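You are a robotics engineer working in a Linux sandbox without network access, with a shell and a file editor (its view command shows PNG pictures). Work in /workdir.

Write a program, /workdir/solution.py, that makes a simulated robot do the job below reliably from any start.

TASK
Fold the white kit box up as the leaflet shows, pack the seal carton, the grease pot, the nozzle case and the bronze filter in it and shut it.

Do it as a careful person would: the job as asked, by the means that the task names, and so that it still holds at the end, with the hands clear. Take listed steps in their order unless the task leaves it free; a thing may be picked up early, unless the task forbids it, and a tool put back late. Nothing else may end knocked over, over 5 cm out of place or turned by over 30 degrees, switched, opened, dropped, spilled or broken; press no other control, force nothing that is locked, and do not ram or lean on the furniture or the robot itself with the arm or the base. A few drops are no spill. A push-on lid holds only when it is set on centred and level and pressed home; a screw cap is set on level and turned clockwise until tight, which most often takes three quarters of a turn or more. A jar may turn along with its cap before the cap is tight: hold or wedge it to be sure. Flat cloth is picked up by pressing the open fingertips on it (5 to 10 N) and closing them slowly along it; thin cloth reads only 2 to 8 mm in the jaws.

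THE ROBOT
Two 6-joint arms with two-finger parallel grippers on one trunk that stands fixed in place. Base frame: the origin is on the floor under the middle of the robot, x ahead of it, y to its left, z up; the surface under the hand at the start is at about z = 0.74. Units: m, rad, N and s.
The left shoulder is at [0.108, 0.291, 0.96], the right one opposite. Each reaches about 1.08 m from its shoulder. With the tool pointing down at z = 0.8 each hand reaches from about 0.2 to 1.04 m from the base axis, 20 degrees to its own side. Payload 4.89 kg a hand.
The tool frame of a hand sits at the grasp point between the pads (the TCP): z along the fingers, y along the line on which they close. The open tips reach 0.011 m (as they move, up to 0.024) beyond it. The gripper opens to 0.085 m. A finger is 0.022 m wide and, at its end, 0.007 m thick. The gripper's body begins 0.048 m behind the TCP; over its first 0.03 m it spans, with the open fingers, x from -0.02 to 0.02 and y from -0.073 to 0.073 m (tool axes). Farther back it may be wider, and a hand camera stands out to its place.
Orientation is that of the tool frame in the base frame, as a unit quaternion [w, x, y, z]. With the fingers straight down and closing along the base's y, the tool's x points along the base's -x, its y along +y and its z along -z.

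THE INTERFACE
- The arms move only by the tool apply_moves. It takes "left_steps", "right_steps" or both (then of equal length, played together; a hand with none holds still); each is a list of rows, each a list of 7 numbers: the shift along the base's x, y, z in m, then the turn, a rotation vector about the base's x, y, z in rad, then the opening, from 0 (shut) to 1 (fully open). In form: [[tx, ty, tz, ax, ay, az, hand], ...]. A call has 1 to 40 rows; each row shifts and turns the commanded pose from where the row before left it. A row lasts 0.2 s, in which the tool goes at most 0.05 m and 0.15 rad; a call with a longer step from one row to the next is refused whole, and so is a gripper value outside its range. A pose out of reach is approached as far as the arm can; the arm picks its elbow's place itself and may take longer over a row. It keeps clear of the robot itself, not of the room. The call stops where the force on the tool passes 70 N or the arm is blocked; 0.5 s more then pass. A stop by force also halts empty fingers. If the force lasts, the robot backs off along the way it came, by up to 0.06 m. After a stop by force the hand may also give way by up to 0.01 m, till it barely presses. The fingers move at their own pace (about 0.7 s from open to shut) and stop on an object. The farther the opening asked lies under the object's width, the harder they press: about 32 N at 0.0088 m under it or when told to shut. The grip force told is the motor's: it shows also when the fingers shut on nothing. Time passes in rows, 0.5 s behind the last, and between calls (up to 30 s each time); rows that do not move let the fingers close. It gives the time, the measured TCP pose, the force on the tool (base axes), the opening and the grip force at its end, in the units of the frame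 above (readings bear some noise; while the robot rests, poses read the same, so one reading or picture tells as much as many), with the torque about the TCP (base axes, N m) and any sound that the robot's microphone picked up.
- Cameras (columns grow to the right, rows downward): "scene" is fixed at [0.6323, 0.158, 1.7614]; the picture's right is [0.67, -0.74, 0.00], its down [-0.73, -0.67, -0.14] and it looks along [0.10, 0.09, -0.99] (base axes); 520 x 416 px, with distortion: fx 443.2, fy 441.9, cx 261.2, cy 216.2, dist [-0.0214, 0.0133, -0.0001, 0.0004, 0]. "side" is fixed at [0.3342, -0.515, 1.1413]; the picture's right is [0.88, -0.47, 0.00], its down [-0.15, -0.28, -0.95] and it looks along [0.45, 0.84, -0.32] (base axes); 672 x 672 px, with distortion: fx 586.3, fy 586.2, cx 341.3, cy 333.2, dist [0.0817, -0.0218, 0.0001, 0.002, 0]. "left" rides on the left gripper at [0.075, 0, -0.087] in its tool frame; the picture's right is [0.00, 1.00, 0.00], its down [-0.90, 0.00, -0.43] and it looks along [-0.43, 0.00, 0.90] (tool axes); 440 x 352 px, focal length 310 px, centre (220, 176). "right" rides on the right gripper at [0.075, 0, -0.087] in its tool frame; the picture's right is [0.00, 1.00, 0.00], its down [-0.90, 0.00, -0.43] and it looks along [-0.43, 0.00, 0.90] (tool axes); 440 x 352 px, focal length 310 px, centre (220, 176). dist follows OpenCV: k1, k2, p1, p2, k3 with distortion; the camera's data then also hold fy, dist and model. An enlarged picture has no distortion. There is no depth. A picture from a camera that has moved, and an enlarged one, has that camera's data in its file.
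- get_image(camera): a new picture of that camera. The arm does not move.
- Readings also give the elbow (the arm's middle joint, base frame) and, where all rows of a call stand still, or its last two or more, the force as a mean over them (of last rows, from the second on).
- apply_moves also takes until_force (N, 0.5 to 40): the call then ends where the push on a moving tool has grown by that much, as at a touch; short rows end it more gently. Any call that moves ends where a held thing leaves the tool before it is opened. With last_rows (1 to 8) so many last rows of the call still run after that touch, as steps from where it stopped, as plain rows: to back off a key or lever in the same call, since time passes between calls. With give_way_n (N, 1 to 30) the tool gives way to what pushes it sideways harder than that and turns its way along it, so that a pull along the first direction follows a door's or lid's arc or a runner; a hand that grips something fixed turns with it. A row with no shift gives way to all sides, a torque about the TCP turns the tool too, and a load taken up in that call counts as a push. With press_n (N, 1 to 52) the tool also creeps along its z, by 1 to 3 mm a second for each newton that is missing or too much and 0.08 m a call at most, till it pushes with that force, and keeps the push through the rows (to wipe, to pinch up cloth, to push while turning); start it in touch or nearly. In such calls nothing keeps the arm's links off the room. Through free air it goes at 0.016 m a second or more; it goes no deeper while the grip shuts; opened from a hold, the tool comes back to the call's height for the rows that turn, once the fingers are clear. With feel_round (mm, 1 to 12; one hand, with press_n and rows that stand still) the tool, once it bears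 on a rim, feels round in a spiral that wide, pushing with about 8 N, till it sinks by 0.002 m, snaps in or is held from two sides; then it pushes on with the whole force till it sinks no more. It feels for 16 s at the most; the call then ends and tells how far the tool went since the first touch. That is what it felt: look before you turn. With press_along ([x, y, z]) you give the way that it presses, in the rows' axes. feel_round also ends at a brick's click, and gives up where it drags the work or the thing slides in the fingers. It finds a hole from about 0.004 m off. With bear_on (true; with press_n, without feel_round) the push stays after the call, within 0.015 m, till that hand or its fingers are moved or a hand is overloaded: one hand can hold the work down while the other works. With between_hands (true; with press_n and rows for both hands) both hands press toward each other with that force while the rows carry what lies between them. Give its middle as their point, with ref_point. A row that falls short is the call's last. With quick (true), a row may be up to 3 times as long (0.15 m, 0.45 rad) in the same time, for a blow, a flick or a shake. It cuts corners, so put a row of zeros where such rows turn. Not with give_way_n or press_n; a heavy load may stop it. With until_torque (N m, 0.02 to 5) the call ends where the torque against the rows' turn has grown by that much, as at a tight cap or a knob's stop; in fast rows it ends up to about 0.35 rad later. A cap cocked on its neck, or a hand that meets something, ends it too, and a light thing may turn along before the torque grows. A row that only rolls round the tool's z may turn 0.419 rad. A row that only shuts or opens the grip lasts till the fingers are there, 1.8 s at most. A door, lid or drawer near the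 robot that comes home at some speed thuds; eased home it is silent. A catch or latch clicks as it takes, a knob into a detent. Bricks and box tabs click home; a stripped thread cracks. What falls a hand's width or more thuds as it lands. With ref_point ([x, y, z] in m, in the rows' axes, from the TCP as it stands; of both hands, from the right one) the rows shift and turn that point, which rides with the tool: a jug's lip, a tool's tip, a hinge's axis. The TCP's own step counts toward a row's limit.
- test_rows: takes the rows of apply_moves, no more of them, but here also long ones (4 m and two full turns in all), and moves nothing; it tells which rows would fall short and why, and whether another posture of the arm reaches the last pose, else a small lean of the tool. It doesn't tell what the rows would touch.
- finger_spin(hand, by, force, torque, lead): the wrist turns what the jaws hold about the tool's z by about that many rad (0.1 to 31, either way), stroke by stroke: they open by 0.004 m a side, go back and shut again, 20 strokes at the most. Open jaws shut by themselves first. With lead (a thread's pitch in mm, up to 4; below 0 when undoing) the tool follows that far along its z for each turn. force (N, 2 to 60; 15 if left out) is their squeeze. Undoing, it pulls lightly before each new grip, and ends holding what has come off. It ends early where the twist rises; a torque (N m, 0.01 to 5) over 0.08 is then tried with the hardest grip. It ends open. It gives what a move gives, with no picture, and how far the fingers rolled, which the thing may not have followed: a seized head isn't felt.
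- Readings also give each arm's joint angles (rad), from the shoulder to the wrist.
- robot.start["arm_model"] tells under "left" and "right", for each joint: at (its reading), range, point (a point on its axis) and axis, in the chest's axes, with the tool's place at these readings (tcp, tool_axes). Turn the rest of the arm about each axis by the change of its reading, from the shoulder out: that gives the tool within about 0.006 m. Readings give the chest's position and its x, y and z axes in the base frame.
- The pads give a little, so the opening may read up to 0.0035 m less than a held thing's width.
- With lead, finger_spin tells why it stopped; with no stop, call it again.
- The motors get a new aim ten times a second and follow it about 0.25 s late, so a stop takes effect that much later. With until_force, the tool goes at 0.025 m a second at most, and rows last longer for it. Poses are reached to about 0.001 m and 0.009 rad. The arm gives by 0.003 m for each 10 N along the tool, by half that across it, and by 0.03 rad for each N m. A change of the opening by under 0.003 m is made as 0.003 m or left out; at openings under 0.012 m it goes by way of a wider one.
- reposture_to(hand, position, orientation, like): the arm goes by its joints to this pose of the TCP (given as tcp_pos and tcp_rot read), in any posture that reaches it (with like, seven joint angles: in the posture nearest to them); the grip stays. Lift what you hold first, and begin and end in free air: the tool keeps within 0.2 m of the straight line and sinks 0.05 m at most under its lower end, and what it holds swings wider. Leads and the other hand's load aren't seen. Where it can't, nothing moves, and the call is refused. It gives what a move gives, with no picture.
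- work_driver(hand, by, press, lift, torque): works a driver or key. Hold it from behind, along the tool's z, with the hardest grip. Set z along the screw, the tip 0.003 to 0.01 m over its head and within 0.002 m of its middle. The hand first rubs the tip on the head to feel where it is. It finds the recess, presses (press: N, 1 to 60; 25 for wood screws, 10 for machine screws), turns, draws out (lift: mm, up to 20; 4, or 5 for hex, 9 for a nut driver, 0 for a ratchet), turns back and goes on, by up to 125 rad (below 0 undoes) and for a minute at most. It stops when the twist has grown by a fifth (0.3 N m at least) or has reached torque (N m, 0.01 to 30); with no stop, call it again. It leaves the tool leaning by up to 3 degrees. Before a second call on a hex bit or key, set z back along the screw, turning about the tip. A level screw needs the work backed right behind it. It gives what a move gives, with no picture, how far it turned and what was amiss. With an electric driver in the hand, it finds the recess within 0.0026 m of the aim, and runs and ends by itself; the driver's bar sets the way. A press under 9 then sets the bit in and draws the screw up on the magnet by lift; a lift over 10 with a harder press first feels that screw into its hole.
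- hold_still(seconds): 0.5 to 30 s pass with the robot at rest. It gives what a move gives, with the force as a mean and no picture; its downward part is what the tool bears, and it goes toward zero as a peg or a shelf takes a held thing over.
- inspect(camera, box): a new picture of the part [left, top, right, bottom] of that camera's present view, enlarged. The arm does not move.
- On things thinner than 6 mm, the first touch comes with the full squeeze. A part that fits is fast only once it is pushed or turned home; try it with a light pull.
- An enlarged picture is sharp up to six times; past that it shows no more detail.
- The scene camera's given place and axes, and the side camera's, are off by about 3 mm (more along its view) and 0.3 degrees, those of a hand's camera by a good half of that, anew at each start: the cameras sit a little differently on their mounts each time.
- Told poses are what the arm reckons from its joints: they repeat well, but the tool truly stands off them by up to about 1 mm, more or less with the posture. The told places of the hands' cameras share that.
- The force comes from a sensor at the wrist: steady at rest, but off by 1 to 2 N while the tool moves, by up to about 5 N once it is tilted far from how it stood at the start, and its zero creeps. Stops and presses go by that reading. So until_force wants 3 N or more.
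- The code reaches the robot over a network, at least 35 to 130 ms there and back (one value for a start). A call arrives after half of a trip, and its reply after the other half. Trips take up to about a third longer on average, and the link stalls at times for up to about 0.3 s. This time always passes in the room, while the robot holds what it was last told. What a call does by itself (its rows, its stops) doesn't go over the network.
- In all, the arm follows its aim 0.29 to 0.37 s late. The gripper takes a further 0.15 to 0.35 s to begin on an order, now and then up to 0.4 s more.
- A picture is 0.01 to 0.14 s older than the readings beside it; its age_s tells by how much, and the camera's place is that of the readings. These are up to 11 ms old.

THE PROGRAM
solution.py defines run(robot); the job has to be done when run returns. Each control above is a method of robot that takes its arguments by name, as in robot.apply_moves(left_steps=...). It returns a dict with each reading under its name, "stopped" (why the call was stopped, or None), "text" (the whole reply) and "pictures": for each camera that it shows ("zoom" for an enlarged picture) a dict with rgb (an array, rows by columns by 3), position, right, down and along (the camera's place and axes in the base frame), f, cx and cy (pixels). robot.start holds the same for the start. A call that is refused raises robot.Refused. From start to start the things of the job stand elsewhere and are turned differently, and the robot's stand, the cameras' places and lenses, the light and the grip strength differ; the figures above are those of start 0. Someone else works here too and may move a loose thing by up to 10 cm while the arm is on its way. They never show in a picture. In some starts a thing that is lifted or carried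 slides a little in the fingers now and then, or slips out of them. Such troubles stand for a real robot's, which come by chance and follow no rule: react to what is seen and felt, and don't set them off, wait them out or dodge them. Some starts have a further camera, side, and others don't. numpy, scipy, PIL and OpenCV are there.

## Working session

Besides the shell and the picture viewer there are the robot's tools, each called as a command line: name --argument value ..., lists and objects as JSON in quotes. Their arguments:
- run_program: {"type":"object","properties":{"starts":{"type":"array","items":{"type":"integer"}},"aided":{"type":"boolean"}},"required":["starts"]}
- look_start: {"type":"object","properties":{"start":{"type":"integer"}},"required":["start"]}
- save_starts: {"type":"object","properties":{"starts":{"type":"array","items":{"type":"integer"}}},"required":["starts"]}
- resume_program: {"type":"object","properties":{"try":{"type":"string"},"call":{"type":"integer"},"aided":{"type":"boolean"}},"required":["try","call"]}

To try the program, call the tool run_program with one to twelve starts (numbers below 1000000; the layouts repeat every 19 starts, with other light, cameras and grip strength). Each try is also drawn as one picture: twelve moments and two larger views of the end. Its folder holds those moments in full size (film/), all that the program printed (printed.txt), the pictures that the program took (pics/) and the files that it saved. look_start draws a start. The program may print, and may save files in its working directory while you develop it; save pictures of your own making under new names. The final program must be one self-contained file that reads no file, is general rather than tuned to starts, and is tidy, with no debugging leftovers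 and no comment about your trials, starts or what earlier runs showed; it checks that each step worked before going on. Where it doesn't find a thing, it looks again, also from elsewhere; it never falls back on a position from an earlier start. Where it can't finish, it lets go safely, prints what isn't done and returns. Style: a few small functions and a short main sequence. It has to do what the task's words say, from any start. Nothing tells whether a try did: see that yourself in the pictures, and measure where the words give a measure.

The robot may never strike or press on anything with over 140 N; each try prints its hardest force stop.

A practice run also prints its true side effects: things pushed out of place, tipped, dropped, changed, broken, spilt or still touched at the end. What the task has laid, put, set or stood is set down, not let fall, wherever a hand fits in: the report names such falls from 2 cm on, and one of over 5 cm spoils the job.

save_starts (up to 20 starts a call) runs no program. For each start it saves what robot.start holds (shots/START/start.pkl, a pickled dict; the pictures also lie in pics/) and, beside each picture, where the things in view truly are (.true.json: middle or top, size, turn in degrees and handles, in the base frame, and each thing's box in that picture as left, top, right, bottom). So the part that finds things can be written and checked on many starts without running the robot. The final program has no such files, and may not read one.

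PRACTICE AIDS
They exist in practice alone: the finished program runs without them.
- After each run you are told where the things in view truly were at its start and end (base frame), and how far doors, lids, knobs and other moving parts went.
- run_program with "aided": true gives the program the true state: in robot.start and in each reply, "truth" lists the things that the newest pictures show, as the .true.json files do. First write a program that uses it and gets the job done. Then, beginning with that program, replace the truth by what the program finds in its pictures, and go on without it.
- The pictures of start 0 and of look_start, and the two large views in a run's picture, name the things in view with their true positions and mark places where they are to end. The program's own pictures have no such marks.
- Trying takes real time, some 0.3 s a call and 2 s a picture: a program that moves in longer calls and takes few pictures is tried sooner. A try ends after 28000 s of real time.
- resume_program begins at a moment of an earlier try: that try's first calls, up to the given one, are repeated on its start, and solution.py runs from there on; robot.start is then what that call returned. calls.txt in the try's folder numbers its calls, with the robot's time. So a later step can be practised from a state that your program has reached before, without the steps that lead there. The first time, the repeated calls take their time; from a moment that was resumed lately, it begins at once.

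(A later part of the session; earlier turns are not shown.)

run_program --starts '[992,993,996,997,998,1000,1002,1008,1010,1020,1007,1022]'

```text
start 992: the program ran to its end; ended at 1021 s after 437 calls; force stops 0; side effects: none; picture: runs/084_start992/film.png
truly, at the start (base frame, m): white kit box middle [0.675, 0.186, 0.741], turned -93.0 degrees; seal carton middle [0.583, 0.409, 0.749], turned 168.0 degrees; white kit box inside top [0.677, 0.186, 0.743], turned -93.0 degrees; grease pot middle [0.53, 0.321, 0.75], turned -32.0 degrees; nozzle case middle [0.597, -0.019, 0.749], turned 96.0 degrees; bronze filter middle [0.713, -0.102, 0.751], turned -120.0 degrees; blue flush bottle middle [0.553, -0.124, 0.782], turned 22.0 degrees; green primer bottle middle [0.553, -0.182, 0.777], turned 22.0 degrees; white kit box left front ear middle [0.589, 0.299, 0.741], turned to -0.0 degrees (shut 90.0, open 0.0); yellow oil bottle middle [0.553, -0.24, 0.779], turned 22.0 degrees; purple threadlocker bottle middle [0.553, -0.298, 0.775], turned 22.0 degrees; white kit box left side middle [0.681, 0.294, 0.741], turned to 0.0 degrees (shut 90.0, open 0.0); white kit box inner wall middle [0.535, 0.194, 0.741], turned to 0.0 degrees (shut 90.0, open 0.0); white kit box wall top middle [0.559, 0.192, 0.741], turned to -0.0 degrees (shut 90.0, open 0.0); black caddy middle [0.735, -0.24, 0.753], turned 0.0 degrees; white kit box front wall middle [0.584, 0.191, 0.741], turned to -0.0 degrees (shut 90.0, open 0.0)
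truly, at the end (base frame, m): white kit box middle [0.589, 0.165, 0.741], turned -90.0 degrees; seal carton middle [0.569, 0.201, 0.752], turned 180.0 degrees; white kit box inside top [0.591, 0.165, 0.743], turned -90.0 degrees; grease pot middle [0.624, 0.2, 0.753], turned -32.0 degrees; nozzle case middle [0.573, 0.127, 0.752], turned 0.0 degrees; bronze filter middle [0.629, 0.128, 0.754], turned -150.0 degrees; yellow oil bottle middle [0.553, -0.24, 0.779], turned 22.0 degrees; green primer bottle middle [0.553, -0.182, 0.777], turned 22.0 degrees; purple threadlocker bottle middle [0.553, -0.298, 0.775], turned 22.0 degrees; blue flush bottle middle [0.553, -0.124, 0.782], turned 22.0 degrees; white kit box left front ear middle [0.523, 0.225, 0.763], turned to 89.5 degrees (shut 90.0, open 0.0); red sealant bottle middle [0.553, -0.356, 0.775], turned 22.0 degrees; white kit box left side middle [0.589, 0.252, 0.763], turned to 89.0 degrees (shut 90.0, open 0.0); white kit box left lid wing middle [0.593, 0.246, 0.769], turned to 93.7 degrees (shut 90.0, open 0.0); white kit box wall top middle [0.523, 0.165, 0.785], turned to 87.2 degrees (shut 90.0, open 0.0); white kit box lid flap middle [0.531, 0.165, 0.768], turned to 86.7 degrees (shut 90.0, open 0.0)
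truly, parts that move: white kit box left front ear turns from 90 (shut) to 0 (open) degrees: -0 at the start, -38.8 to 167.7 on the way, 89.5 at the end; white kit box left side turns from 90 (shut) to 0 (open) degrees: 0 at the start, 0 to 149 on the way, 89 at the end; white kit box inner wall turns from 90 (shut) to 0 (open) degrees: 0 at the start, -0.1 to 100.3 on the way, 91.9 at the end; white kit box wall top turns from 90 (shut) to 0 (open) degrees: -0 at the start, -0.5 to 97.2 on the way, 87.2 at the end; white kit box front wall turns from 90 (shut) to 0 (open) degrees: -0 at the start, -0.1 to 89.6 on the way, 89.3 at the end; white kit box right front ear turns from 90 (shut) to 0 (open) degrees: -0 at the start, -25.9 to 169.4 on the way, 89.5 at the end; white kit box right side turns from 90 (shut) to 0 (open) degrees: 0 at the start, 0 to 145.3 on the way, 89 at the end; white kit box left back ear turns from 90 (shut) to 0 (open) degrees: 0 at the start, -38.8 to 167.2 on the way, 89.3 at the end
The box is folded, packed and shut.

start 993: the program ran to its end; ended at 1201 s after 503 calls; force stops 0; side effects: none; picture: runs/084_start993/film.png
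truly, at the start (base frame, m): white kit box middle [0.63, 0.208, 0.741], turned -68.0 degrees; seal carton middle [0.555, 0.422, 0.749], turned 85.0 degrees; white kit box inside top [0.631, 0.209, 0.743], turned -68.0 degrees; grease pot middle [0.678, 0.416, 0.75], turned 35.0 degrees; nozzle case middle [0.505, 0.003, 0.749], turned 152.0 degrees; bronze filter middle [0.575, -0.045, 0.751], turned -18.0 degrees; blue flush bottle middle [0.503, -0.074, 0.782], turned 22.0 degrees; green primer bottle middle [0.503, -0.132, 0.777], turned 22.0 degrees; white kit box right front ear middle [0.584, 0.073, 0.741], turned to -0.0 degrees (shut 90.0, open 0.0); yellow oil bottle middle [0.503, -0.19, 0.779], turned 22.0 degrees; white kit box right side middle [0.67, 0.108, 0.741], turned to 0.0 degrees (shut 90.0, open 0.0); white kit box inner wall middle [0.5, 0.155, 0.741], turned to 0.0 degrees (shut 90.0, open 0.0); white kit box wall top middle [0.523, 0.165, 0.741], turned to -0.0 degrees (shut 90.0, open 0.0); white kit box front wall middle [0.546, 0.174, 0.741], turned to -0.0 degrees (shut 90.0, open 0.0); black caddy middle [0.685, -0.19, 0.753], turned 0.0 degrees; purple threadlocker bottle middle [0.503, -0.248, 0.775], turned 22.0 degrees
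truly, at the end (base frame, m): white kit box middle [0.534, 0.16, 0.741], turned -87.0 degrees; seal carton middle [0.516, 0.193, 0.752], turned 3.0 degrees; white kit box inside top [0.536, 0.16, 0.743], turned -87.0 degrees; grease pot middle [0.572, 0.197, 0.753], turned 38.0 degrees; nozzle case middle [0.523, 0.122, 0.752], turned -177.0 degrees; bronze filter middle [0.581, 0.124, 0.754], turned -114.0 degrees; yellow oil bottle middle [0.503, -0.19, 0.779], turned 22.0 degrees; purple threadlocker bottle middle [0.503, -0.248, 0.775], turned 22.0 degrees; green primer bottle middle [0.503, -0.132, 0.777], turned 22.0 degrees; red sealant bottle middle [0.503, -0.306, 0.775], turned 22.0 degrees; white kit box left lid wing middle [0.535, 0.242, 0.769], turned to 92.3 degrees (shut 90.0, open 0.0); white kit box left side middle [0.53, 0.247, 0.763], turned to 89.7 degrees (shut 90.0, open 0.0); blue flush bottle middle [0.503, -0.074, 0.782], turned 22.0 degrees; white kit box left front ear middle [0.466, 0.217, 0.763], turned to 89.5 degrees (shut 90.0, open 0.0); white kit box wall top middle [0.468, 0.157, 0.784], turned to 93.6 degrees (shut 90.0, open 0.0); white kit box lid middle [0.541, 0.161, 0.785], turned to 92.7 degrees (shut 90.0, open 0.0)
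truly, parts that move: white kit box right front ear turns from 90 (shut) to 0 (open) degrees: -0 at the start, -43.7 to 166.6 on the way, 89.5 at the end; white kit box right side turns from 90 (shut) to 0 (open) degrees: 0 at the start, 0 to 150.2 on the way, 89.7 at the end; white kit box inner wall turns from 90 (shut) to 0 (open) degrees: 0 at the start, 0 to 107.9 on the way, 85.4 at the end; white kit box wall top turns from 90 (shut) to 0 (open) degrees: -0 at the start, -0.3 to 97.4 on the way, 93.6 at the end; white kit box front wall turns from 90 (shut) to 0 (open) degrees: -0 at the start, -0.1 to 89.9 on the way, 89.3 at the end; white kit box left front ear turns from 90 (shut) to 0 (open) degrees: -0 at the start, -41.2 to 169.4 on the way, 89.5 at the end; white kit box left side turns from 90 (shut) to 0 (open) degrees: 0 at the start, 0 to 149.6 on the way, 89.7 at the end; white kit box left back ear turns from 90 (shut) to 0 (open) degrees: 0 at the start, -41.2 to 170.3 on the way, 89.3 at the end
Trouble (pack the parts): the bronze filter is not where it was.
Trouble (pack the parts): stopped in row 23 (left hand): the held thing left the tool; the commanded pose is now the measured one.
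Trouble (pack the parts): stopped in row 15 (left hand): the held thing left the tool; the commanded pose is now the measured one.
The box is folded, packed and shut.

start 996: the program ran to its end; ended at 1141 s after 479 calls; force stops 0; side effects: none; picture: runs/084_start996/film.png
truly, at the start (base frame, m): white kit box middle [0.683, 0.107, 0.741], turned -107.0 degrees; seal carton middle [0.654, 0.416, 0.749], turned -110.0 degrees; white kit box inside top [0.685, 0.107, 0.743], turned -107.0 degrees; grease pot middle [0.752, 0.343, 0.75], turned 106.0 degrees; nozzle case middle [0.579, -0.064, 0.749], turned -173.0 degrees; bronze filter middle [0.759, -0.074, 0.751], turned -104.0 degrees; blue flush bottle middle [0.503, -0.124, 0.782], turned 22.0 degrees; green primer bottle middle [0.503, -0.182, 0.777], turned 22.0 degrees; black caddy middle [0.685, -0.24, 0.753], turned 0.0 degrees; yellow oil bottle middle [0.503, -0.24, 0.779], turned 22.0 degrees; white kit box left front ear middle [0.626, 0.238, 0.741], turned to -0.0 degrees (shut 90.0, open 0.0); white kit box right side middle [0.651, 0.004, 0.741], turned to 0.0 degrees (shut 90.0, open 0.0); purple threadlocker bottle middle [0.503, -0.298, 0.775], turned 22.0 degrees; white kit box right back ear middle [0.738, -0.022, 0.741], turned to 0.0 degrees (shut 90.0, open 0.0); white kit box right front ear middle [0.563, 0.031, 0.741], turned to -0.0 degrees (shut 90.0, open 0.0); white kit box inner wall middle [0.549, 0.148, 0.741], turned to 0.0 degrees (shut 90.0, open 0.0)
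truly, at the end (base frame, m): white kit box middle [0.536, 0.16, 0.741], turned -90.0 degrees; seal carton middle [0.517, 0.194, 0.752], turned -180.0 degrees; white kit box inside top [0.537, 0.16, 0.743], turned -90.0 degrees; grease pot middle [0.576, 0.194, 0.753], turned 111.0 degrees; nozzle case middle [0.527, 0.122, 0.752], turned 0.0 degrees; bronze filter middle [0.577, 0.124, 0.754], turned -105.0 degrees; yellow oil bottle middle [0.503, -0.24, 0.779], turned 22.0 degrees; green primer bottle middle [0.503, -0.182, 0.777], turned 22.0 degrees; purple threadlocker bottle middle [0.503, -0.298, 0.775], turned 22.0 degrees; blue flush bottle middle [0.503, -0.124, 0.782], turned 22.0 degrees; red sealant bottle middle [0.503, -0.356, 0.775], turned 22.0 degrees; white kit box left lid wing middle [0.54, 0.241, 0.769], turned to 93.7 degrees (shut 90.0, open 0.0); white kit box left front ear middle [0.47, 0.22, 0.763], turned to 89.5 degrees (shut 90.0, open 0.0); white kit box left side middle [0.536, 0.247, 0.763], turned to 89.9 degrees (shut 90.0, open 0.0); white kit box wall top middle [0.469, 0.161, 0.785], turned to 90.5 degrees (shut 90.0, open 0.0); white kit box lid flap middle [0.478, 0.161, 0.769], turned to 86.9 degrees (shut 90.0, open 0.0)
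truly, parts that move: white kit box left front ear turns from 90 (shut) to 0 (open) degrees: -0 at the start, -49.1 to 168.1 on the way, 89.5 at the end; white kit box right side turns from 90 (shut) to 0 (open) degrees: 0 at the start, 0 to 147 on the way, 89.3 at the end; white kit box right back ear turns from 90 (shut) to 0 (open) degrees: 0 at the start, -29.9 to 167.4 on the way, 89.3 at the end; white kit box right front ear turns from 90 (shut) to 0 (open) degrees: -0 at the start, -29.9 to 169.4 on the way, 89.5 at the end; white kit box inner wall turns from 90 (shut) to 0 (open) degrees: 0 at the start, -0.4 to 109.3 on the way, 88.5 at the end; white kit box wall top turns from 90 (shut) to 0 (open) degrees: -0 at the start, -0.8 to 97.6 on the way, 90.5 at the end; white kit box front wall turns from 90 (shut) to 0 (open) degrees: -0 at the start, -0.1 to 89.9 on the way, 89.3 at the end; white kit box left side turns from 90 (shut) to 0 (open) degrees: 0 at the start, 0 to 151.7 on the way, 89.9 at the end
Trouble (set the parts aside): the grease pot is not where it was.
Trouble (set the parts aside): stopped in row 8 (left hand): the held thing left the tool; the commanded pose is now the measured one.
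Trouble (set the parts aside): stopped in row 8 (left hand): the held thing left the tool; the commanded pose is now the measured one.
The box is folded, packed and shut.

start 997: the program ran to its end; ended at 1065 s after 456 calls; force stops 0; side effects: none; picture: runs/084_start997/film.png
truly, at the start (base frame, m): white kit box middle [0.632, 0.184, 0.741], turned -74.0 degrees; seal carton middle [0.645, 0.409, 0.749], turned 7.0 degrees; white kit box inside top [0.634, 0.185, 0.743], turned -74.0 degrees; grease pot middle [0.538, 0.413, 0.75], turned 145.0 degrees; nozzle case middle [0.69, -0.025, 0.749], turned -8.0 degrees; bronze filter middle [0.48, 0.005, 0.751], turned -107.0 degrees; blue flush bottle middle [0.503, -0.074, 0.782], turned 22.0 degrees; green primer bottle middle [0.503, -0.132, 0.777], turned 22.0 degrees; white kit box right front ear middle [0.574, 0.055, 0.741], turned to -0.0 degrees (shut 90.0, open 0.0); yellow oil bottle middle [0.503, -0.19, 0.779], turned 22.0 degrees; white kit box right side middle [0.663, 0.081, 0.741], turned to 0.0 degrees (shut 90.0, open 0.0); black caddy middle [0.685, -0.19, 0.753], turned 0.0 degrees; white kit box inner wall middle [0.498, 0.145, 0.741], turned to 0.0 degrees (shut 90.0, open 0.0); white kit box wall top middle [0.522, 0.152, 0.741], turned to -0.0 degrees (shut 90.0, open 0.0); white kit box front wall middle [0.545, 0.159, 0.741], turned to -0.0 degrees (shut 90.0, open 0.0); purple threadlocker bottle middle [0.503, -0.248, 0.775], turned 22.0 degrees
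truly, at the end (base frame, m): white kit box middle [0.532, 0.165, 0.741], turned -89.0 degrees; seal carton middle [0.51, 0.199, 0.752], turned 0.0 degrees; white kit box inside top [0.534, 0.165, 0.743], turned -89.0 degrees; grease pot middle [0.568, 0.201, 0.753], turned 146.0 degrees; nozzle case middle [0.516, 0.128, 0.752], turned -179.0 degrees; bronze filter middle [0.573, 0.128, 0.754], turned -106.0 degrees; yellow oil bottle middle [0.503, -0.19, 0.779], turned 22.0 degrees; purple threadlocker bottle middle [0.503, -0.248, 0.775], turned 22.0 degrees; green primer bottle middle [0.503, -0.132, 0.777], turned 22.0 degrees; red sealant bottle middle [0.503, -0.306, 0.775], turned 22.0 degrees; white kit box left lid wing middle [0.536, 0.246, 0.768], turned to 93.2 degrees (shut 90.0, open 0.0); white kit box left side middle [0.531, 0.251, 0.763], turned to 89.1 degrees (shut 90.0, open 0.0); white kit box left front ear middle [0.465, 0.223, 0.763], turned to 89.5 degrees (shut 90.0, open 0.0); blue flush bottle middle [0.503, -0.074, 0.782], turned 22.0 degrees; white kit box wall top middle [0.466, 0.164, 0.785], turned to 89.7 degrees (shut 90.0, open 0.0); white kit box lid middle [0.539, 0.165, 0.784], turned to 93.0 degrees (shut 90.0, open 0.0)
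truly, parts that move: white kit box right front ear turns from 90 (shut) to 0 (open) degrees: -0 at the start, -37.1 to 166.6 on the way, 89.5 at the end; white kit box right side turns from 90 (shut) to 0 (open) degrees: 0 at the start, 0 to 148.6 on the way, 89.1 at the end; white kit box inner wall turns from 90 (shut) to 0 (open) degrees: 0 at the start, 0 to 108.7 on the way, 89.4 at the end; white kit box wall top turns from 90 (shut) to 0 (open) degrees: -0 at the start, -0.2 to 93.2 on the way, 89.7 at the end; white kit box front wall turns from 90 (shut) to 0 (open) degrees: -0 at the start, -0.1 to 89.9 on the way, 89.3 at the end; white kit box left front ear turns from 90 (shut) to 0 (open) degrees: -0 at the start, -28.8 to 170.4 on the way, 89.5 at the end; white kit box left side turns from 90 (shut) to 0 (open) degrees: 0 at the start, 0 to 146.8 on the way, 89.1 at the end; white kit box left back ear turns from 90 (shut) to 0 (open) degrees: 0 at the start, -28.8 to 170 on the way, 89.3 at the end
The box is folded, packed and shut.

start 998: the program ran to its end; ended at 1037 s after 442 calls; force stops 0; side effects: none; picture: runs/084_start998/film.png
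truly, at the start (base frame, m): white kit box middle [0.595, 0.221, 0.741], turned -111.0 degrees; seal carton middle [0.552, 0.472, 0.749], turned 57.0 degrees; white kit box inside top [0.597, 0.22, 0.743], turned -111.0 degrees; grease pot middle [0.425, 0.298, 0.75], turned -54.0 degrees; nozzle case middle [0.675, 0.017, 0.749], turned 176.0 degrees; bronze filter middle [0.473, 0.016, 0.751], turned -85.0 degrees; blue flush bottle middle [0.453, -0.074, 0.782], turned 22.0 degrees; green primer bottle middle [0.453, -0.132, 0.777], turned 22.0 degrees; yellow oil bottle middle [0.453, -0.19, 0.779], turned 22.0 degrees; black caddy middle [0.635, -0.19, 0.753], turned 0.0 degrees; white kit box left front ear middle [0.548, 0.355, 0.741], turned to -0.0 degrees (shut 90.0, open 0.0); purple threadlocker bottle middle [0.453, -0.248, 0.775], turned 22.0 degrees; white kit box right back ear middle [0.64, 0.088, 0.741], turned to 0.0 degrees (shut 90.0, open 0.0); white kit box inner wall middle [0.465, 0.272, 0.741], turned to 0.0 degrees (shut 90.0, open 0.0); white kit box right side middle [0.556, 0.12, 0.741], turned to 0.0 degrees (shut 90.0, open 0.0); white kit box wall top middle [0.487, 0.263, 0.741], turned to -0.0 degrees (shut 90.0, open 0.0)
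truly, at the end (base frame, m): white kit box middle [0.495, 0.162, 0.741], turned -90.0 degrees; seal carton middle [0.485, 0.198, 0.752], turned 0.0 degrees; white kit box inside top [0.497, 0.162, 0.743], turned -90.0 degrees; grease pot middle [0.534, 0.197, 0.753], turned -54.0 degrees; nozzle case middle [0.483, 0.125, 0.752], turned 180.0 degrees; bronze filter middle [0.539, 0.125, 0.754], turned -86.0 degrees; yellow oil bottle middle [0.453, -0.19, 0.779], turned 22.0 degrees; purple threadlocker bottle middle [0.453, -0.248, 0.775], turned 22.0 degrees; green primer bottle middle [0.453, -0.132, 0.777], turned 22.0 degrees; red sealant bottle middle [0.453, -0.306, 0.775], turned 22.0 degrees; white kit box left lid wing middle [0.499, 0.243, 0.769], turned to 94.3 degrees (shut 90.0, open 0.0); white kit box left side middle [0.495, 0.249, 0.763], turned to 89.2 degrees (shut 90.0, open 0.0); blue flush bottle middle [0.453, -0.074, 0.782], turned 22.0 degrees; white kit box left front ear middle [0.429, 0.222, 0.763], turned to 89.5 degrees (shut 90.0, open 0.0); black caddy middle [0.635, -0.19, 0.753], turned 0.0 degrees; white kit box wall top middle [0.429, 0.162, 0.785], turned to 87.1 degrees (shut 90.0, open 0.0)
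truly, parts that move: white kit box left front ear turns from 90 (shut) to 0 (open) degrees: -0 at the start, -48.5 to 167.7 on the way, 89.5 at the end; white kit box right back ear turns from 90 (shut) to 0 (open) degrees: 0 at the start, -29.6 to 168.9 on the way, 89.3 at the end; white kit box inner wall turns from 90 (shut) to 0 (open) degrees: 0 at the start, -0.1 to 109 on the way, 91.9 at the end; white kit box right side turns from 90 (shut) to 0 (open) degrees: 0 at the start, 0 to 147 on the way, 89 at the end; white kit box wall top turns from 90 (shut) to 0 (open) degrees: -0 at the start, -0.6 to 88.9 on the way, 87.1 at the end; white kit box front wall turns from 90 (shut) to 0 (open) degrees: -0 at the start, -0.1 to 89.9 on the way, 89.3 at the end; white kit box left side turns from 90 (shut) to 0 (open) degrees: 0 at the start, 0 to 151.5 on the way, 89.2 at the end; white kit box right front ear turns from 90 (shut) to 0 (open) degrees: -0 at the start, -29.7 to 168.9 on the way, 89.5 at the end
The box is folded, packed and shut.

start 1000: the program ran to its end; ended at 662 s after 295 calls; force stops 1, the hardest at 84 N; side effects: caddy sealant tipped; caddy sealant was pushed out of place; picture: runs/084_start1000/film.png
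truly, at the start (base frame, m): white kit box middle [0.605, 0.115, 0.742], turned -83.0 degrees; seal carton middle [0.507, 0.319, 0.749], turned -40.0 degrees; white kit box inside top [0.607, 0.115, 0.743], turned -83.0 degrees; grease pot middle [0.563, 0.433, 0.75], turned 145.0 degrees; nozzle case middle [0.623, -0.034, 0.749], turned 20.0 degrees; bronze filter middle [0.437, 0.051, 0.753], turned -130.0 degrees; blue flush bottle middle [0.453, -0.074, 0.782], turned 22.0 degrees; white kit box right front ear middle [0.526, -0.003, 0.742], turned to -0.0 degrees (shut 90.0, open 0.0); green primer bottle middle [0.453, -0.132, 0.777], turned 22.0 degrees; white kit box right side middle [0.618, 0.008, 0.742], turned to 0.0 degrees (shut 90.0, open 0.0); yellow oil bottle middle [0.453, -0.19, 0.779], turned 22.0 degrees; black caddy middle [0.635, -0.19, 0.753], turned 0.0 degrees; white kit box front wall middle [0.515, 0.104, 0.742], turned to -0.0 degrees (shut 90.0, open 0.0); white kit box wall top middle [0.491, 0.102, 0.742], turned to -0.0 degrees (shut 90.0, open 0.0); white kit box right back ear middle [0.708, 0.019, 0.741], turned to 0.0 degrees (shut 90.0, open 0.0); white kit box inner wall middle [0.466, 0.099, 0.741], turned to -0.0 degrees (shut 90.0, open 0.0)
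truly, at the end (base frame, m): white kit box middle [-0.046, -0.284, 0.079], turned 45.0 degrees; seal carton middle [0.442, 0.459, 0.749], turned 90.0 degrees; white kit box inside top [-0.044, -0.285, 0.077], turned 45.0 degrees; grease pot middle [0.563, 0.433, 0.75], turned 145.0 degrees; nozzle case middle [0.714, 0.458, 0.749], turned -90.0 degrees; bronze filter middle [0.639, 0.463, 0.751], turned -28.0 degrees; yellow oil bottle middle [0.453, -0.19, 0.779], turned 27.0 degrees; purple threadlocker bottle middle [0.451, -0.248, 0.775], turned 23.0 degrees; green primer bottle middle [0.453, -0.132, 0.777], turned 22.0 degrees; red sealant bottle middle [0.458, -0.28, 0.752], turned -42.0 degrees; blue flush bottle middle [0.453, -0.074, 0.782], turned 22.0 degrees; black caddy middle [0.635, -0.19, 0.753], turned 0.0 degrees; yellow duster middle [0.591, -0.492, 0.755], its own corners [[0.621, -0.52, 0.744], [0.593, -0.626, 0.741], [0.516, -0.474, 0.754], [0.653, -0.393, 0.741]], 28% lying open
truly, parts that move: white kit box right front ear turns from 90 (shut) to 0 (open) degrees: -0 at the start, -28.7 to 167.3 on the way, 89.9 at the end; white kit box right side turns from 90 (shut) to 0 (open) degrees: 0 at the start, 0 to 146.7 on the way, 88.6 at the end; white kit box front wall turns from 90 (shut) to 0 (open) degrees: -0 at the start, -0.1 to 90.6 on the way, 90.6 at the end; white kit box wall top turns from 90 (shut) to 0 (open) degrees: -0 at the start, -0.6 to 93.5 on the way, 58.8 at the end; white kit box right back ear turns from 90 (shut) to 0 (open) degrees: 0 at the start, -28.6 to 169.1 on the way, 86 at the end; white kit box inner wall turns from 90 (shut) to 0 (open) degrees: -0 at the start, -0.1 to 138.4 on the way, 120.5 at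 the end; white kit box left front ear turns from 90 (shut) to 0 (open) degrees: -0 at the start, -37.9 to 170 on the way, 89.9 at the end; white kit box left side turns from 90 (shut) to 0 (open) degrees: -0 at the start, -0.1 to 148.8 on the way, 88.6 at the end
Trouble (lock the front wall): the inner wall did not come down.
Trouble (lock the front wall): stopped in row 7 (left hand): the force on the tool passed its limit at 84 N (the readings are from after the stop); the commanded pose is now the measured one.
Trouble (lock the front wall): the box does not look as it should.
Trouble (lock the front wall): the box does not look as it should.
Trouble (lock the front wall): the box does not look as it should.
Not done: lock the front wall, and all that follows it.

start 1002: the program ran to its end; ended at 1153 s after 498 calls; force stops 0; side effects: none; picture: runs/084_start1002/film.png
truly, at the start (base frame, m): white kit box middle [0.707, 0.187, 0.741], turned -93.0 degrees; seal carton middle [0.729, 0.395, 0.749], turned 36.0 degrees; white kit box inside top [0.709, 0.187, 0.743], turned -93.0 degrees; grease pot middle [0.558, 0.447, 0.75], turned -159.0 degrees; nozzle case middle [0.54, 0.001, 0.749], turned -64.0 degrees; bronze filter middle [0.595, -0.074, 0.751], turned -8.0 degrees; blue flush bottle middle [0.553, -0.124, 0.782], turned 22.0 degrees; green primer bottle middle [0.553, -0.182, 0.777], turned 22.0 degrees; yellow oil bottle middle [0.553, -0.24, 0.779], turned 22.0 degrees; purple threadlocker bottle middle [0.553, -0.298, 0.775], turned 22.0 degrees; white kit box right front ear middle [0.608, 0.085, 0.741], turned to -0.0 degrees (shut 90.0, open 0.0); black caddy middle [0.735, -0.24, 0.753], turned 0.0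 degrees; white kit box right side middle [0.701, 0.079, 0.741], turned to 0.0 degrees (shut 90.0, open 0.0); red sealant bottle middle [0.553, -0.356, 0.775], turned 22.0 degrees; white kit box inner wall middle [0.567, 0.195, 0.741], turned to 0.0 degrees (shut 90.0, open 0.0); white kit box wall top middle [0.592, 0.194, 0.741], turned to -0.0 degrees (shut 90.0, open 0.0)
truly, at the end (base frame, m): white kit box middle [0.59, 0.165, 0.741], turned -91.0 degrees; seal carton middle [0.573, 0.198, 0.752], turned 0.0 degrees; white kit box inside top [0.592, 0.165, 0.743], turned -91.0 degrees; grease pot middle [0.628, 0.198, 0.753], turned 155.0 degrees; nozzle case middle [0.577, 0.127, 0.752], turned 180.0 degrees; bronze filter middle [0.631, 0.128, 0.754], turned -9.0 degrees; yellow oil bottle middle [0.553, -0.24, 0.779], turned 22.0 degrees; green primer bottle middle [0.553, -0.182, 0.777], turned 22.0 degrees; purple threadlocker bottle middle [0.553, -0.298, 0.775], turned 22.0 degrees; blue flush bottle middle [0.553, -0.124, 0.782], turned 22.0 degrees; white kit box left front ear middle [0.525, 0.225, 0.763], turned to 89.5 degrees (shut 90.0, open 0.0); red sealant bottle middle [0.553, -0.356, 0.775], turned 22.0 degrees; white kit box left side middle [0.591, 0.251, 0.763], turned to 89.6 degrees (shut 90.0, open 0.0); white kit box left lid wing middle [0.596, 0.246, 0.769], turned to 93.8 degrees (shut 90.0, open 0.0); white kit box wall top middle [0.524, 0.166, 0.784], turned to 91.2 degrees (shut 90.0, open 0.0); white kit box lid flap middle [0.532, 0.166, 0.768], turned to 86.6 degrees (shut 90.0, open 0.0)
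truly, parts that move: white kit box right front ear turns from 90 (shut) to 0 (open) degrees: -0 at the start, -28.5 to 168.8 on the way, 89.5 at the end; white kit box right side turns from 90 (shut) to 0 (open) degrees: 0 at the start, 0 to 146.7 on the way, 89.5 at the end; white kit box inner wall turns from 90 (shut) to 0 (open) degrees: 0 at the start, -1.3 to 108.9 on the way, 87.8 at the end; white kit box wall top turns from 90 (shut) to 0 (open) degrees: -0 at the start, -0.4 to 98 on the way, 91.2 at the end; white kit box left front ear turns from 90 (shut) to 0 (open) degrees: -0 at the start, -41.8 to 169.8 on the way, 89.5 at the end; white kit box front wall turns from 90 (shut) to 0 (open) degrees: -0 at the start, -0.2 to 89.9 on the way, 89.3 at the end; white kit box left side turns from 90 (shut) to 0 (open) degrees: 0 at the start, 0 to 149.8 on the way, 89.6 at the end; white kit box left back ear turns from 90 (shut) to 0 (open) degrees: 0 at the start, -41.7 to 168.7 on the way, 89.3 at the end
Trouble (lock the front wall): the inner wall did not come down.
Trouble (lock the front wall): the flap slipped off the fingers.
The box is folded, packed and shut.

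start 1008: the program ran to its end; ended at 1181 s after 505 calls; force stops 0; side effects: none; picture: runs/084_start1008/film.png
truly, at the start (base frame, m): white kit box middle [0.673, 0.153, 0.741], turned -117.0 degrees; seal carton middle [0.888, 0.272, 0.749], turned 16.0 degrees; white kit box inside top [0.674, 0.153, 0.743], turned -117.0 degrees; grease pot middle [0.634, 0.423, 0.75], turned 2.0 degrees; nozzle case middle [0.572, -0.04, 0.749], turned -50.0 degrees; bronze filter middle [0.679, -0.049, 0.751], turned -1.0 degrees; blue flush bottle middle [0.553, -0.124, 0.782], turned 22.0 degrees; green primer bottle middle [0.553, -0.182, 0.777], turned 22.0 degrees; white kit box left front ear middle [0.638, 0.292, 0.741], turned to -0.0 degrees (shut 90.0, open 0.0); yellow oil bottle middle [0.553, -0.24, 0.779], turned 22.0 degrees; white kit box right side middle [0.624, 0.057, 0.741], turned to 0.0 degrees (shut 90.0, open 0.0); white kit box right front ear middle [0.541, 0.098, 0.741], turned to -0.0 degrees (shut 90.0, open 0.0); white kit box right back ear middle [0.705, 0.017, 0.741], turned to 0.0 degrees (shut 90.0, open 0.0); white kit box inner wall middle [0.547, 0.216, 0.741], turned to 0.0 degrees (shut 90.0, open 0.0); white kit box wall top middle [0.569, 0.205, 0.741], turned to -0.0 degrees (shut 90.0, open 0.0); white kit box front wall middle [0.592, 0.194, 0.741], turned to -0.0 degrees (shut 90.0, open 0.0)
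truly, at the end (base frame, m): white kit box middle [0.589, 0.162, 0.741], turned -90.0 degrees; seal carton middle [0.569, 0.196, 0.752], turned 1.0 degrees; white kit box inside top [0.591, 0.162, 0.743], turned -90.0 degrees; grease pot middle [0.628, 0.195, 0.753], turned -43.0 degrees; nozzle case middle [0.577, 0.124, 0.752], turned -180.0 degrees; bronze filter middle [0.633, 0.123, 0.754], turned 0.0 degrees; yellow oil bottle middle [0.553, -0.24, 0.779], turned 22.0 degrees; green primer bottle middle [0.553, -0.182, 0.777], turned 22.0 degrees; purple threadlocker bottle middle [0.553, -0.298, 0.775], turned 22.0 degrees; blue flush bottle middle [0.553, -0.124, 0.782], turned 22.0 degrees; white kit box left front ear middle [0.523, 0.221, 0.763], turned to 89.5 degrees (shut 90.0, open 0.0); red sealant bottle middle [0.553, -0.356, 0.775], turned 22.0 degrees; white kit box left side middle [0.588, 0.249, 0.763], turned to 89.0 degrees (shut 90.0, open 0.0); white kit box left lid wing middle [0.593, 0.243, 0.769], turned to 93.1 degrees (shut 90.0, open 0.0); white kit box wall top middle [0.523, 0.161, 0.785], turned to 83.7 degrees (shut 90.0, open 0.0); white kit box lid flap middle [0.531, 0.161, 0.768], turned to 86.7 degrees (shut 90.0, open 0.0)
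truly, parts that move: white kit box left front ear turns from 90 (shut) to 0 (open) degrees: -0 at the start, -41.3 to 168.5 on the way, 89.5 at the end; white kit box right side turns from 90 (shut) to 0 (open) degrees: 0 at the start, 0 to 146.6 on the way, 89 at the end; white kit box right front ear turns from 90 (shut) to 0 (open) degrees: -0 at the start, -28 to 169.6 on the way, 89.5 at the end; white kit box right back ear turns from 90 (shut) to 0 (open) degrees: 0 at the start, -27.9 to 170.1 on the way, 89.3 at the end; white kit box inner wall turns from 90 (shut) to 0 (open) degrees: 0 at the start, -0.3 to 109.6 on the way, 95.3 at the end; white kit box wall top turns from 90 (shut) to 0 (open) degrees: -0 at the start, -0.7 to 92 on the way, 83.7 at the end; white kit box front wall turns from 90 (shut) to 0 (open) degrees: -0 at the start, -0.1 to 90 on the way, 89.3 at the end; white kit box left side turns from 90 (shut) to 0 (open) degrees: 0 at the start, 0 to 149.6 on the way, 89 at the end
Trouble (set the parts aside): the seal carton is not where it was.
Trouble (lock the front wall): the inner wall did not come down.
The box is folded, packed and shut.

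start 1010: the program ran to its end; ended at 1046 s after 446 calls; force stops 0; side effects: none; picture: runs/084_start1010/film.png
truly, at the start (base frame, m): white kit box middle [0.56, 0.115, 0.741], turned -75.0 degrees; seal carton middle [0.511, 0.365, 0.749], turned 91.0 degrees; white kit box inside top [0.561, 0.116, 0.743], turned -75.0 degrees; grease pot middle [0.409, 0.296, 0.75], turned -128.0 degrees; nozzle case middle [0.596, -0.065, 0.749], turned -88.0 degrees; bronze filter middle [0.529, -0.059, 0.751], turned 28.0 degrees; white kit box left side middle [0.532, 0.22, 0.741], turned to 0.0 degrees (shut 90.0, open 0.0); white kit box right side middle [0.587, 0.011, 0.741], turned to 0.0 degrees (shut 90.0, open 0.0); white kit box left back ear middle [0.62, 0.242, 0.741], turned to 0.0 degrees (shut 90.0, open 0.0); white kit box right back ear middle [0.674, 0.033, 0.741], turned to 0.0 degrees (shut 90.0, open 0.0); white kit box left front ear middle [0.443, 0.196, 0.741], turned to -0.0 degrees (shut 90.0, open 0.0); white kit box right front ear middle [0.497, -0.013, 0.741], turned to -0.0 degrees (shut 90.0, open 0.0); black caddy middle [0.585, -0.24, 0.753], turned 0.0 degrees; white kit box left lid wing middle [0.708, 0.255, 0.741], turned to 0.0 degrees (shut 90.0, open 0.0); white kit box right lid wing middle [0.757, 0.065, 0.741], turned to 0.0 degrees (shut 90.0, open 0.0); blue flush bottle middle [0.403, -0.124, 0.782], turned 22.0 degrees
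truly, at the end (base frame, m): white kit box middle [0.497, 0.165, 0.741], turned -91.0 degrees; seal carton middle [0.478, 0.199, 0.752], turned -1.0 degrees; white kit box inside top [0.499, 0.165, 0.743], turned -91.0 degrees; grease pot middle [0.535, 0.199, 0.753], turned -128.0 degrees; nozzle case middle [0.482, 0.128, 0.752], turned -180.0 degrees; bronze filter middle [0.538, 0.128, 0.754], turned 43.0 degrees; yellow oil bottle middle [0.403, -0.24, 0.779], turned 22.0 degrees; green primer bottle middle [0.403, -0.182, 0.777], turned 22.0 degrees; purple threadlocker bottle middle [0.403, -0.298, 0.775], turned 22.0 degrees; blue flush bottle middle [0.403, -0.124, 0.782], turned 22.0 degrees; white kit box left lid wing middle [0.503, 0.246, 0.768], turned to 93.1 degrees (shut 90.0, open 0.0); white kit box left side middle [0.498, 0.251, 0.763], turned to 89.5 degrees (shut 90.0, open 0.0); black caddy middle [0.585, -0.24, 0.753], turned 0.0 degrees; white kit box left front ear middle [0.432, 0.225, 0.763], turned to 89.5 degrees (shut 90.0, open 0.0); red sealant bottle middle [0.403, -0.356, 0.775], turned 22.0 degrees; white kit box wall top middle [0.431, 0.165, 0.785], turned to 89.0 degrees (shut 90.0, open 0.0)
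truly, parts that move: white kit box left side turns from 90 (shut) to 0 (open) degrees: 0 at the start, -0.1 to 149.9 on the way, 89.5 at the end; white kit box right side turns from 90 (shut) to 0 (open) degrees: 0 at the start, 0 to 147.3 on the way, 89.2 at the end; white kit box left back ear turns from 90 (shut) to 0 (open) degrees: 0 at the start, -42.4 to 167.9 on the way, 89.3 at the end; white kit box right back ear turns from 90 (shut) to 0 (open) degrees: 0 at the start, -31.2 to 167.3 on the way, 89.3 at the end; white kit box left front ear turns from 90 (shut) to 0 (open) degrees: -0 at the start, -42.4 to 168.5 on the way, 89.5 at the end; white kit box right front ear turns from 90 (shut) to 0 (open) degrees: -0 at the start, -31.2 to 166.8 on the way, 89.5 at the end; white kit box left lid wing turns from 90 (shut) to 0 (open) degrees: 0 at the start, 0 to 172 on the way, 93.1 at the end; white kit box right lid wing turns from 90 (shut) to 0 (open) degrees: 0 at the start, 0 to 172 on the way, 94.7 at the end
The box is folded, packed and shut.

start 1020: the program ran to its end; ended at 1114 s after 462 calls; force stops 0; side effects: none; picture: runs/084_start1020/film.png
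truly, at the start (base frame, m): white kit box middle [0.837, 0.146, 0.742], turned 71.0 degrees; seal carton middle [0.692, 0.394, 0.749], turned 32.0 degrees; white kit box inside top [0.835, 0.147, 0.743], turned 71.0 degrees; grease pot middle [0.901, 0.353, 0.75], turned 134.0 degrees; nozzle case middle [0.683, -0.038, 0.749], turned 120.0 degrees; bronze filter middle [0.792, -0.012, 0.751], turned 145.0 degrees; blue flush bottle middle [0.603, -0.124, 0.782], turned 22.0 degrees; green primer bottle middle [0.603, -0.182, 0.777], turned 22.0 degrees; yellow oil bottle middle [0.603, -0.24, 0.779], turned 22.0 degrees; white kit box left back ear middle [0.717, 0.074, 0.742], turned to 0.0 degrees (shut 90.0, open 0.0); white kit box left lid wing middle [0.636, 0.112, 0.741], turned to 0.0 degrees (shut 90.0, open 0.0); purple threadlocker bottle middle [0.603, -0.298, 0.775], turned 22.0 degrees; black caddy middle [0.785, -0.24, 0.753], turned 0.0 degrees; white kit box left side middle [0.802, 0.044, 0.742], turned to -0.0 degrees (shut 90.0, open 0.0); red sealant bottle middle [0.603, -0.356, 0.775], turned 22.0 degrees; white kit box back wall middle [0.751, 0.176, 0.742], turned to -0.0 degrees (shut 90.0, open 0.0)
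truly, at the end (base frame, m): white kit box middle [0.637, 0.161, 0.741], turned -89.0 degrees; seal carton middle [0.619, 0.197, 0.752], turned 1.0 degrees; white kit box inside top [0.639, 0.161, 0.743], turned -89.0 degrees; grease pot middle [0.673, 0.198, 0.753], turned 153.0 degrees; nozzle case middle [0.624, 0.125, 0.752], turned 1.0 degrees; bronze filter middle [0.682, 0.125, 0.754], turned 147.0 degrees; yellow oil bottle middle [0.603, -0.24, 0.779], turned 22.0 degrees; green primer bottle middle [0.603, -0.182, 0.777], turned 22.0 degrees; purple threadlocker bottle middle [0.603, -0.298, 0.775], turned 22.0 degrees; blue flush bottle middle [0.603, -0.124, 0.782], turned 22.0 degrees; white kit box left front ear middle [0.57, 0.219, 0.763], turned to 89.5 degrees (shut 90.0, open 0.0); red sealant bottle middle [0.603, -0.356, 0.775], turned 22.0 degrees; white kit box wall top middle [0.571, 0.159, 0.785], turned to 89.0 degrees (shut 90.0, open 0.0); white kit box left side middle [0.636, 0.248, 0.763], turned to 89.1 degrees (shut 90.0, open 0.0); white kit box left lid wing middle [0.64, 0.242, 0.768], turned to 93.0 degrees (shut 90.0, open 0.0); white kit box front wall middle [0.568, 0.159, 0.763], turned to 89.3 degrees (shut 90.0, open 0.0)
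truly, parts that move: white kit box left back ear turns from 90 (shut) to 0 (open) degrees: 0 at the start, -36.3 to 169.8 on the way, 89.3 at the end; white kit box left lid wing turns from 90 (shut) to 0 (open) degrees: 0 at the start, 0 to 172 on the way, 93 at the end; white kit box left side turns from 90 (shut) to 0 (open) degrees: -0 at the start, -0.1 to 148.5 on the way, 89.1 at the end; white kit box back wall turns from 90 (shut) to 0 (open) degrees: -0 at the start, -0.4 to 90.6 on the way, 87.1 at the end; white kit box lid flap turns from 90 (shut) to 0 (open) degrees: 0 at the start, 0 to 106.8 on the way, 86.5 at the end; white kit box right lid wing turns from 90 (shut) to 0 (open) degrees: 0 at the start, 0 to 172 on the way, 95.5 at the end; white kit box lid turns from 90 (shut) to 0 (open) degrees: 0 at the start, -12.2 to 92.9 on the way, 92.9 at the end; white kit box right back ear turns from 90 (shut) to 0 (open) degrees: 0 at the start, -30.9 to 168 on the way, 89.3 at the end
The box is folded, packed and shut.

start 1007: the program ran to its end; ended at 1047 s after 442 calls; force stops 0; side effects: none; picture: runs/084_start1007/film.png
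truly, at the start (base frame, m): white kit box middle [0.767, 0.197, 0.741], turned -105.0 degrees; seal carton middle [0.62, 0.364, 0.749], turned 58.0 degrees; white kit box inside top [0.769, 0.197, 0.743], turned -105.0 degrees; grease pot middle [0.652, 0.436, 0.75], turned 3.0 degrees; nozzle case middle [0.678, 0.017, 0.749], turned -26.0 degrees; bronze filter middle [0.843, 0.004, 0.751], turned 7.0 degrees; blue flush bottle middle [0.603, -0.074, 0.782], turned 22.0 degrees; green primer bottle middle [0.603, -0.132, 0.777], turned 22.0 degrees; yellow oil bottle middle [0.603, -0.19, 0.779], turned 22.0 degrees; white kit box left front ear middle [0.706, 0.326, 0.741], turned to -0.0 degrees (shut 90.0, open 0.0); white kit box inner wall middle [0.632, 0.234, 0.741], turned to 0.0 degrees (shut 90.0, open 0.0); purple threadlocker bottle middle [0.603, -0.248, 0.775], turned 22.0 degrees; white kit box wall top middle [0.656, 0.228, 0.741], turned to -0.0 degrees (shut 90.0, open 0.0); white kit box front wall middle [0.679, 0.221, 0.741], turned to -0.0 degrees (shut 90.0, open 0.0); red sealant bottle middle [0.603, -0.306, 0.775], turned 22.0 degrees; white kit box left side middle [0.796, 0.302, 0.741], turned to 0.0 degrees (shut 90.0, open 0.0)
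truly, at the end (base frame, m): white kit box middle [0.637, 0.164, 0.741], turned -89.0 degrees; seal carton middle [0.618, 0.197, 0.752], turned 1.0 degrees; white kit box inside top [0.639, 0.164, 0.743], turned -89.0 degrees; grease pot middle [0.673, 0.199, 0.753], turned -42.0 degrees; nozzle case middle [0.624, 0.124, 0.752], turned 2.0 degrees; bronze filter middle [0.68, 0.126, 0.754], turned 24.0 degrees; yellow oil bottle middle [0.603, -0.19, 0.779], turned 22.0 degrees; purple threadlocker bottle middle [0.603, -0.248, 0.775], turned 22.0 degrees; green primer bottle middle [0.603, -0.132, 0.777], turned 22.0 degrees; red sealant bottle middle [0.603, -0.306, 0.775], turned 22.0 degrees; white kit box left front ear middle [0.571, 0.222, 0.763], turned to 89.5 degrees (shut 90.0, open 0.0); blue flush bottle middle [0.603, -0.074, 0.782], turned 22.0 degrees; white kit box wall top middle [0.571, 0.163, 0.784], turned to 91.5 degrees (shut 90.0, open 0.0); white kit box left side middle [0.636, 0.25, 0.763], turned to 89.5 degrees (shut 90.0, open 0.0); white kit box left lid wing middle [0.641, 0.245, 0.768], turned to 92.7 degrees (shut 90.0, open 0.0); white kit box front wall middle [0.568, 0.163, 0.763], turned to 89.3 degrees (shut 90.0, open 0.0)
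truly, parts that move: white kit box left front ear turns from 90 (shut) to 0 (open) degrees: -0 at the start, -36.5 to 167.6 on the way, 89.5 at the end; white kit box inner wall turns from 90 (shut) to 0 (open) degrees: 0 at the start, -0.3 to 109.9 on the way, 87.6 at the end; white kit box wall top turns from 90 (shut) to 0 (open) degrees: -0 at the start, -0.8 to 97.1 on the way, 91.5 at the end; white kit box front wall turns from 90 (shut) to 0 (open) degrees: -0 at the start, -0.1 to 90 on the way, 89.3 at the end; white kit box left side turns from 90 (shut) to 0 (open) degrees: 0 at the start, 0 to 148.5 on the way, 89.5 at the end; white kit box right front ear turns from 90 (shut) to 0 (open) degrees: -0 at the start, -35.4 to 168.7 on the way, 89.5 at the end; white kit box left back ear turns from 90 (shut) to 0 (open) degrees: 0 at the start, -36.4 to 167.7 on the way, 89.3 at the end; white kit box right side turns from 90 (shut) to 0 (open) degrees: 0 at the start, 0 to 148.2 on the way, 89.5 at the end
The box is folded, packed and shut.

start 1022: the program ran to its end; ended at 372 s after 159 calls; force stops 0; side effects: none; picture: runs/084_start1022/film.png
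truly, at the start (base frame, m): white kit box middle [0.724, 0.149, 0.741], turned -57.0 degrees; seal carton middle [0.624, 0.361, 0.749], turned -20.0 degrees; white kit box inside top [0.725, 0.149, 0.743], turned -57.0 degrees; grease pot middle [0.753, 0.409, 0.75], turned -43.0 degrees; nozzle case middle [0.707, -0.032, 0.751], turned 66.0 degrees; bronze filter middle [0.82, -0.014, 0.751], turned -148.0 degrees; green primer bottle middle [0.603, -0.132, 0.777], turned 22.0 degrees; blue flush bottle middle [0.603, -0.074, 0.782], turned 22.0 degrees; yellow oil bottle middle [0.603, -0.19, 0.779], turned 22.0 degrees; purple threadlocker bottle middle [0.603, -0.248, 0.775], turned 22.0 degrees; red sealant bottle middle [0.603, -0.306, 0.775], turned 22.0 degrees; white kit box left front ear middle [0.588, 0.189, 0.741], turned to -0.0 degrees (shut 90.0, open 0.0); white kit box left side middle [0.665, 0.239, 0.741], turned to 0.0 degrees (shut 90.0, open 0.0); black caddy middle [0.785, -0.19, 0.753], turned 0.0 degrees; white kit box right front ear middle [0.705, 0.007, 0.741], turned to -0.0 degrees (shut 90.0, open 0.0); white kit box inner wall middle [0.606, 0.073, 0.741], turned to -0.0 degrees (shut 90.0, open 0.0)
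truly, at the end (base frame, m): white kit box middle [0.634, 0.16, 0.742], turned -89.0 degrees; seal carton middle [0.591, 0.457, 0.749], turned 90.0 degrees; white kit box inside top [0.636, 0.16, 0.743], turned -89.0 degrees; grease pot middle [0.835, 0.44, 0.75], turned -43.0 degrees; nozzle case middle [0.745, 0.454, 0.749], turned 90.0 degrees; bronze filter middle [0.669, 0.464, 0.751], turned -103.0 degrees; yellow oil bottle middle [0.603, -0.19, 0.779], turned 22.0 degrees; purple threadlocker bottle middle [0.603, -0.248, 0.775], turned 22.0 degrees; white kit box left front ear middle [0.539, 0.266, 0.742], turned to 0.1 degrees (shut 90.0, open 0.0); green primer bottle middle [0.603, -0.132, 0.777], turned 22.0 degrees; red sealant bottle middle [0.603, -0.306, 0.775], turned 22.0 degrees; blue flush bottle middle [0.603, -0.074, 0.782], turned 22.0 degrees; white kit box left side middle [0.632, 0.268, 0.741], turned to -0.0 degrees (shut 90.0, open 0.0); white kit box inner wall middle [0.494, 0.157, 0.742], turned to -0.0 degrees (shut 90.0, open 0.0); white kit box wall top middle [0.519, 0.157, 0.742], turned to -0.0 degrees (shut 90.0, open 0.0); white kit box front wall middle [0.544, 0.158, 0.742], turned to 0.0 degrees (shut 90.0, open 0.0)
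truly, parts that move: white kit box left front ear turns from 90 (shut) to 0 (open) degrees: -0 at the start, -0 to 0.1 on the way, 0.1 at the end; white kit box left side turns from 90 (shut) to 0 (open) degrees: 0 at the start, 0 to 0 on the way, -0 at the end; white kit box right front ear turns from 90 (shut) to 0 (open) degrees: -0 at the start, -0 to 0.1 on the way, 0.1 at the end; white kit box inner wall turns from 90 (shut) to 0 (open) degrees: -0 at the start, -0 to -0 on the way, -0 at the end; white kit box left back ear turns from 90 (shut) to 0 (open) degrees: 0 at the start, 0 to 0.4 on the way, 0.3 at the end; white kit box wall top turns from 90 (shut) to 0 (open) degrees: -0 at the start, -0 to -0 on the way, -0 at the end; white kit box front wall turns from 90 (shut) to 0 (open) degrees: -0 at the start, -0 to -0 on the way, 0 at the end; white kit box left lid wing turns from 90 (shut) to 0 (open) degrees: 0 at the start, 0 to 0 on the way, 0 at the end
Trouble (set the parts aside): the grease pot is not where it was.
Not done: slide the blank into place, and all that follows it.
```

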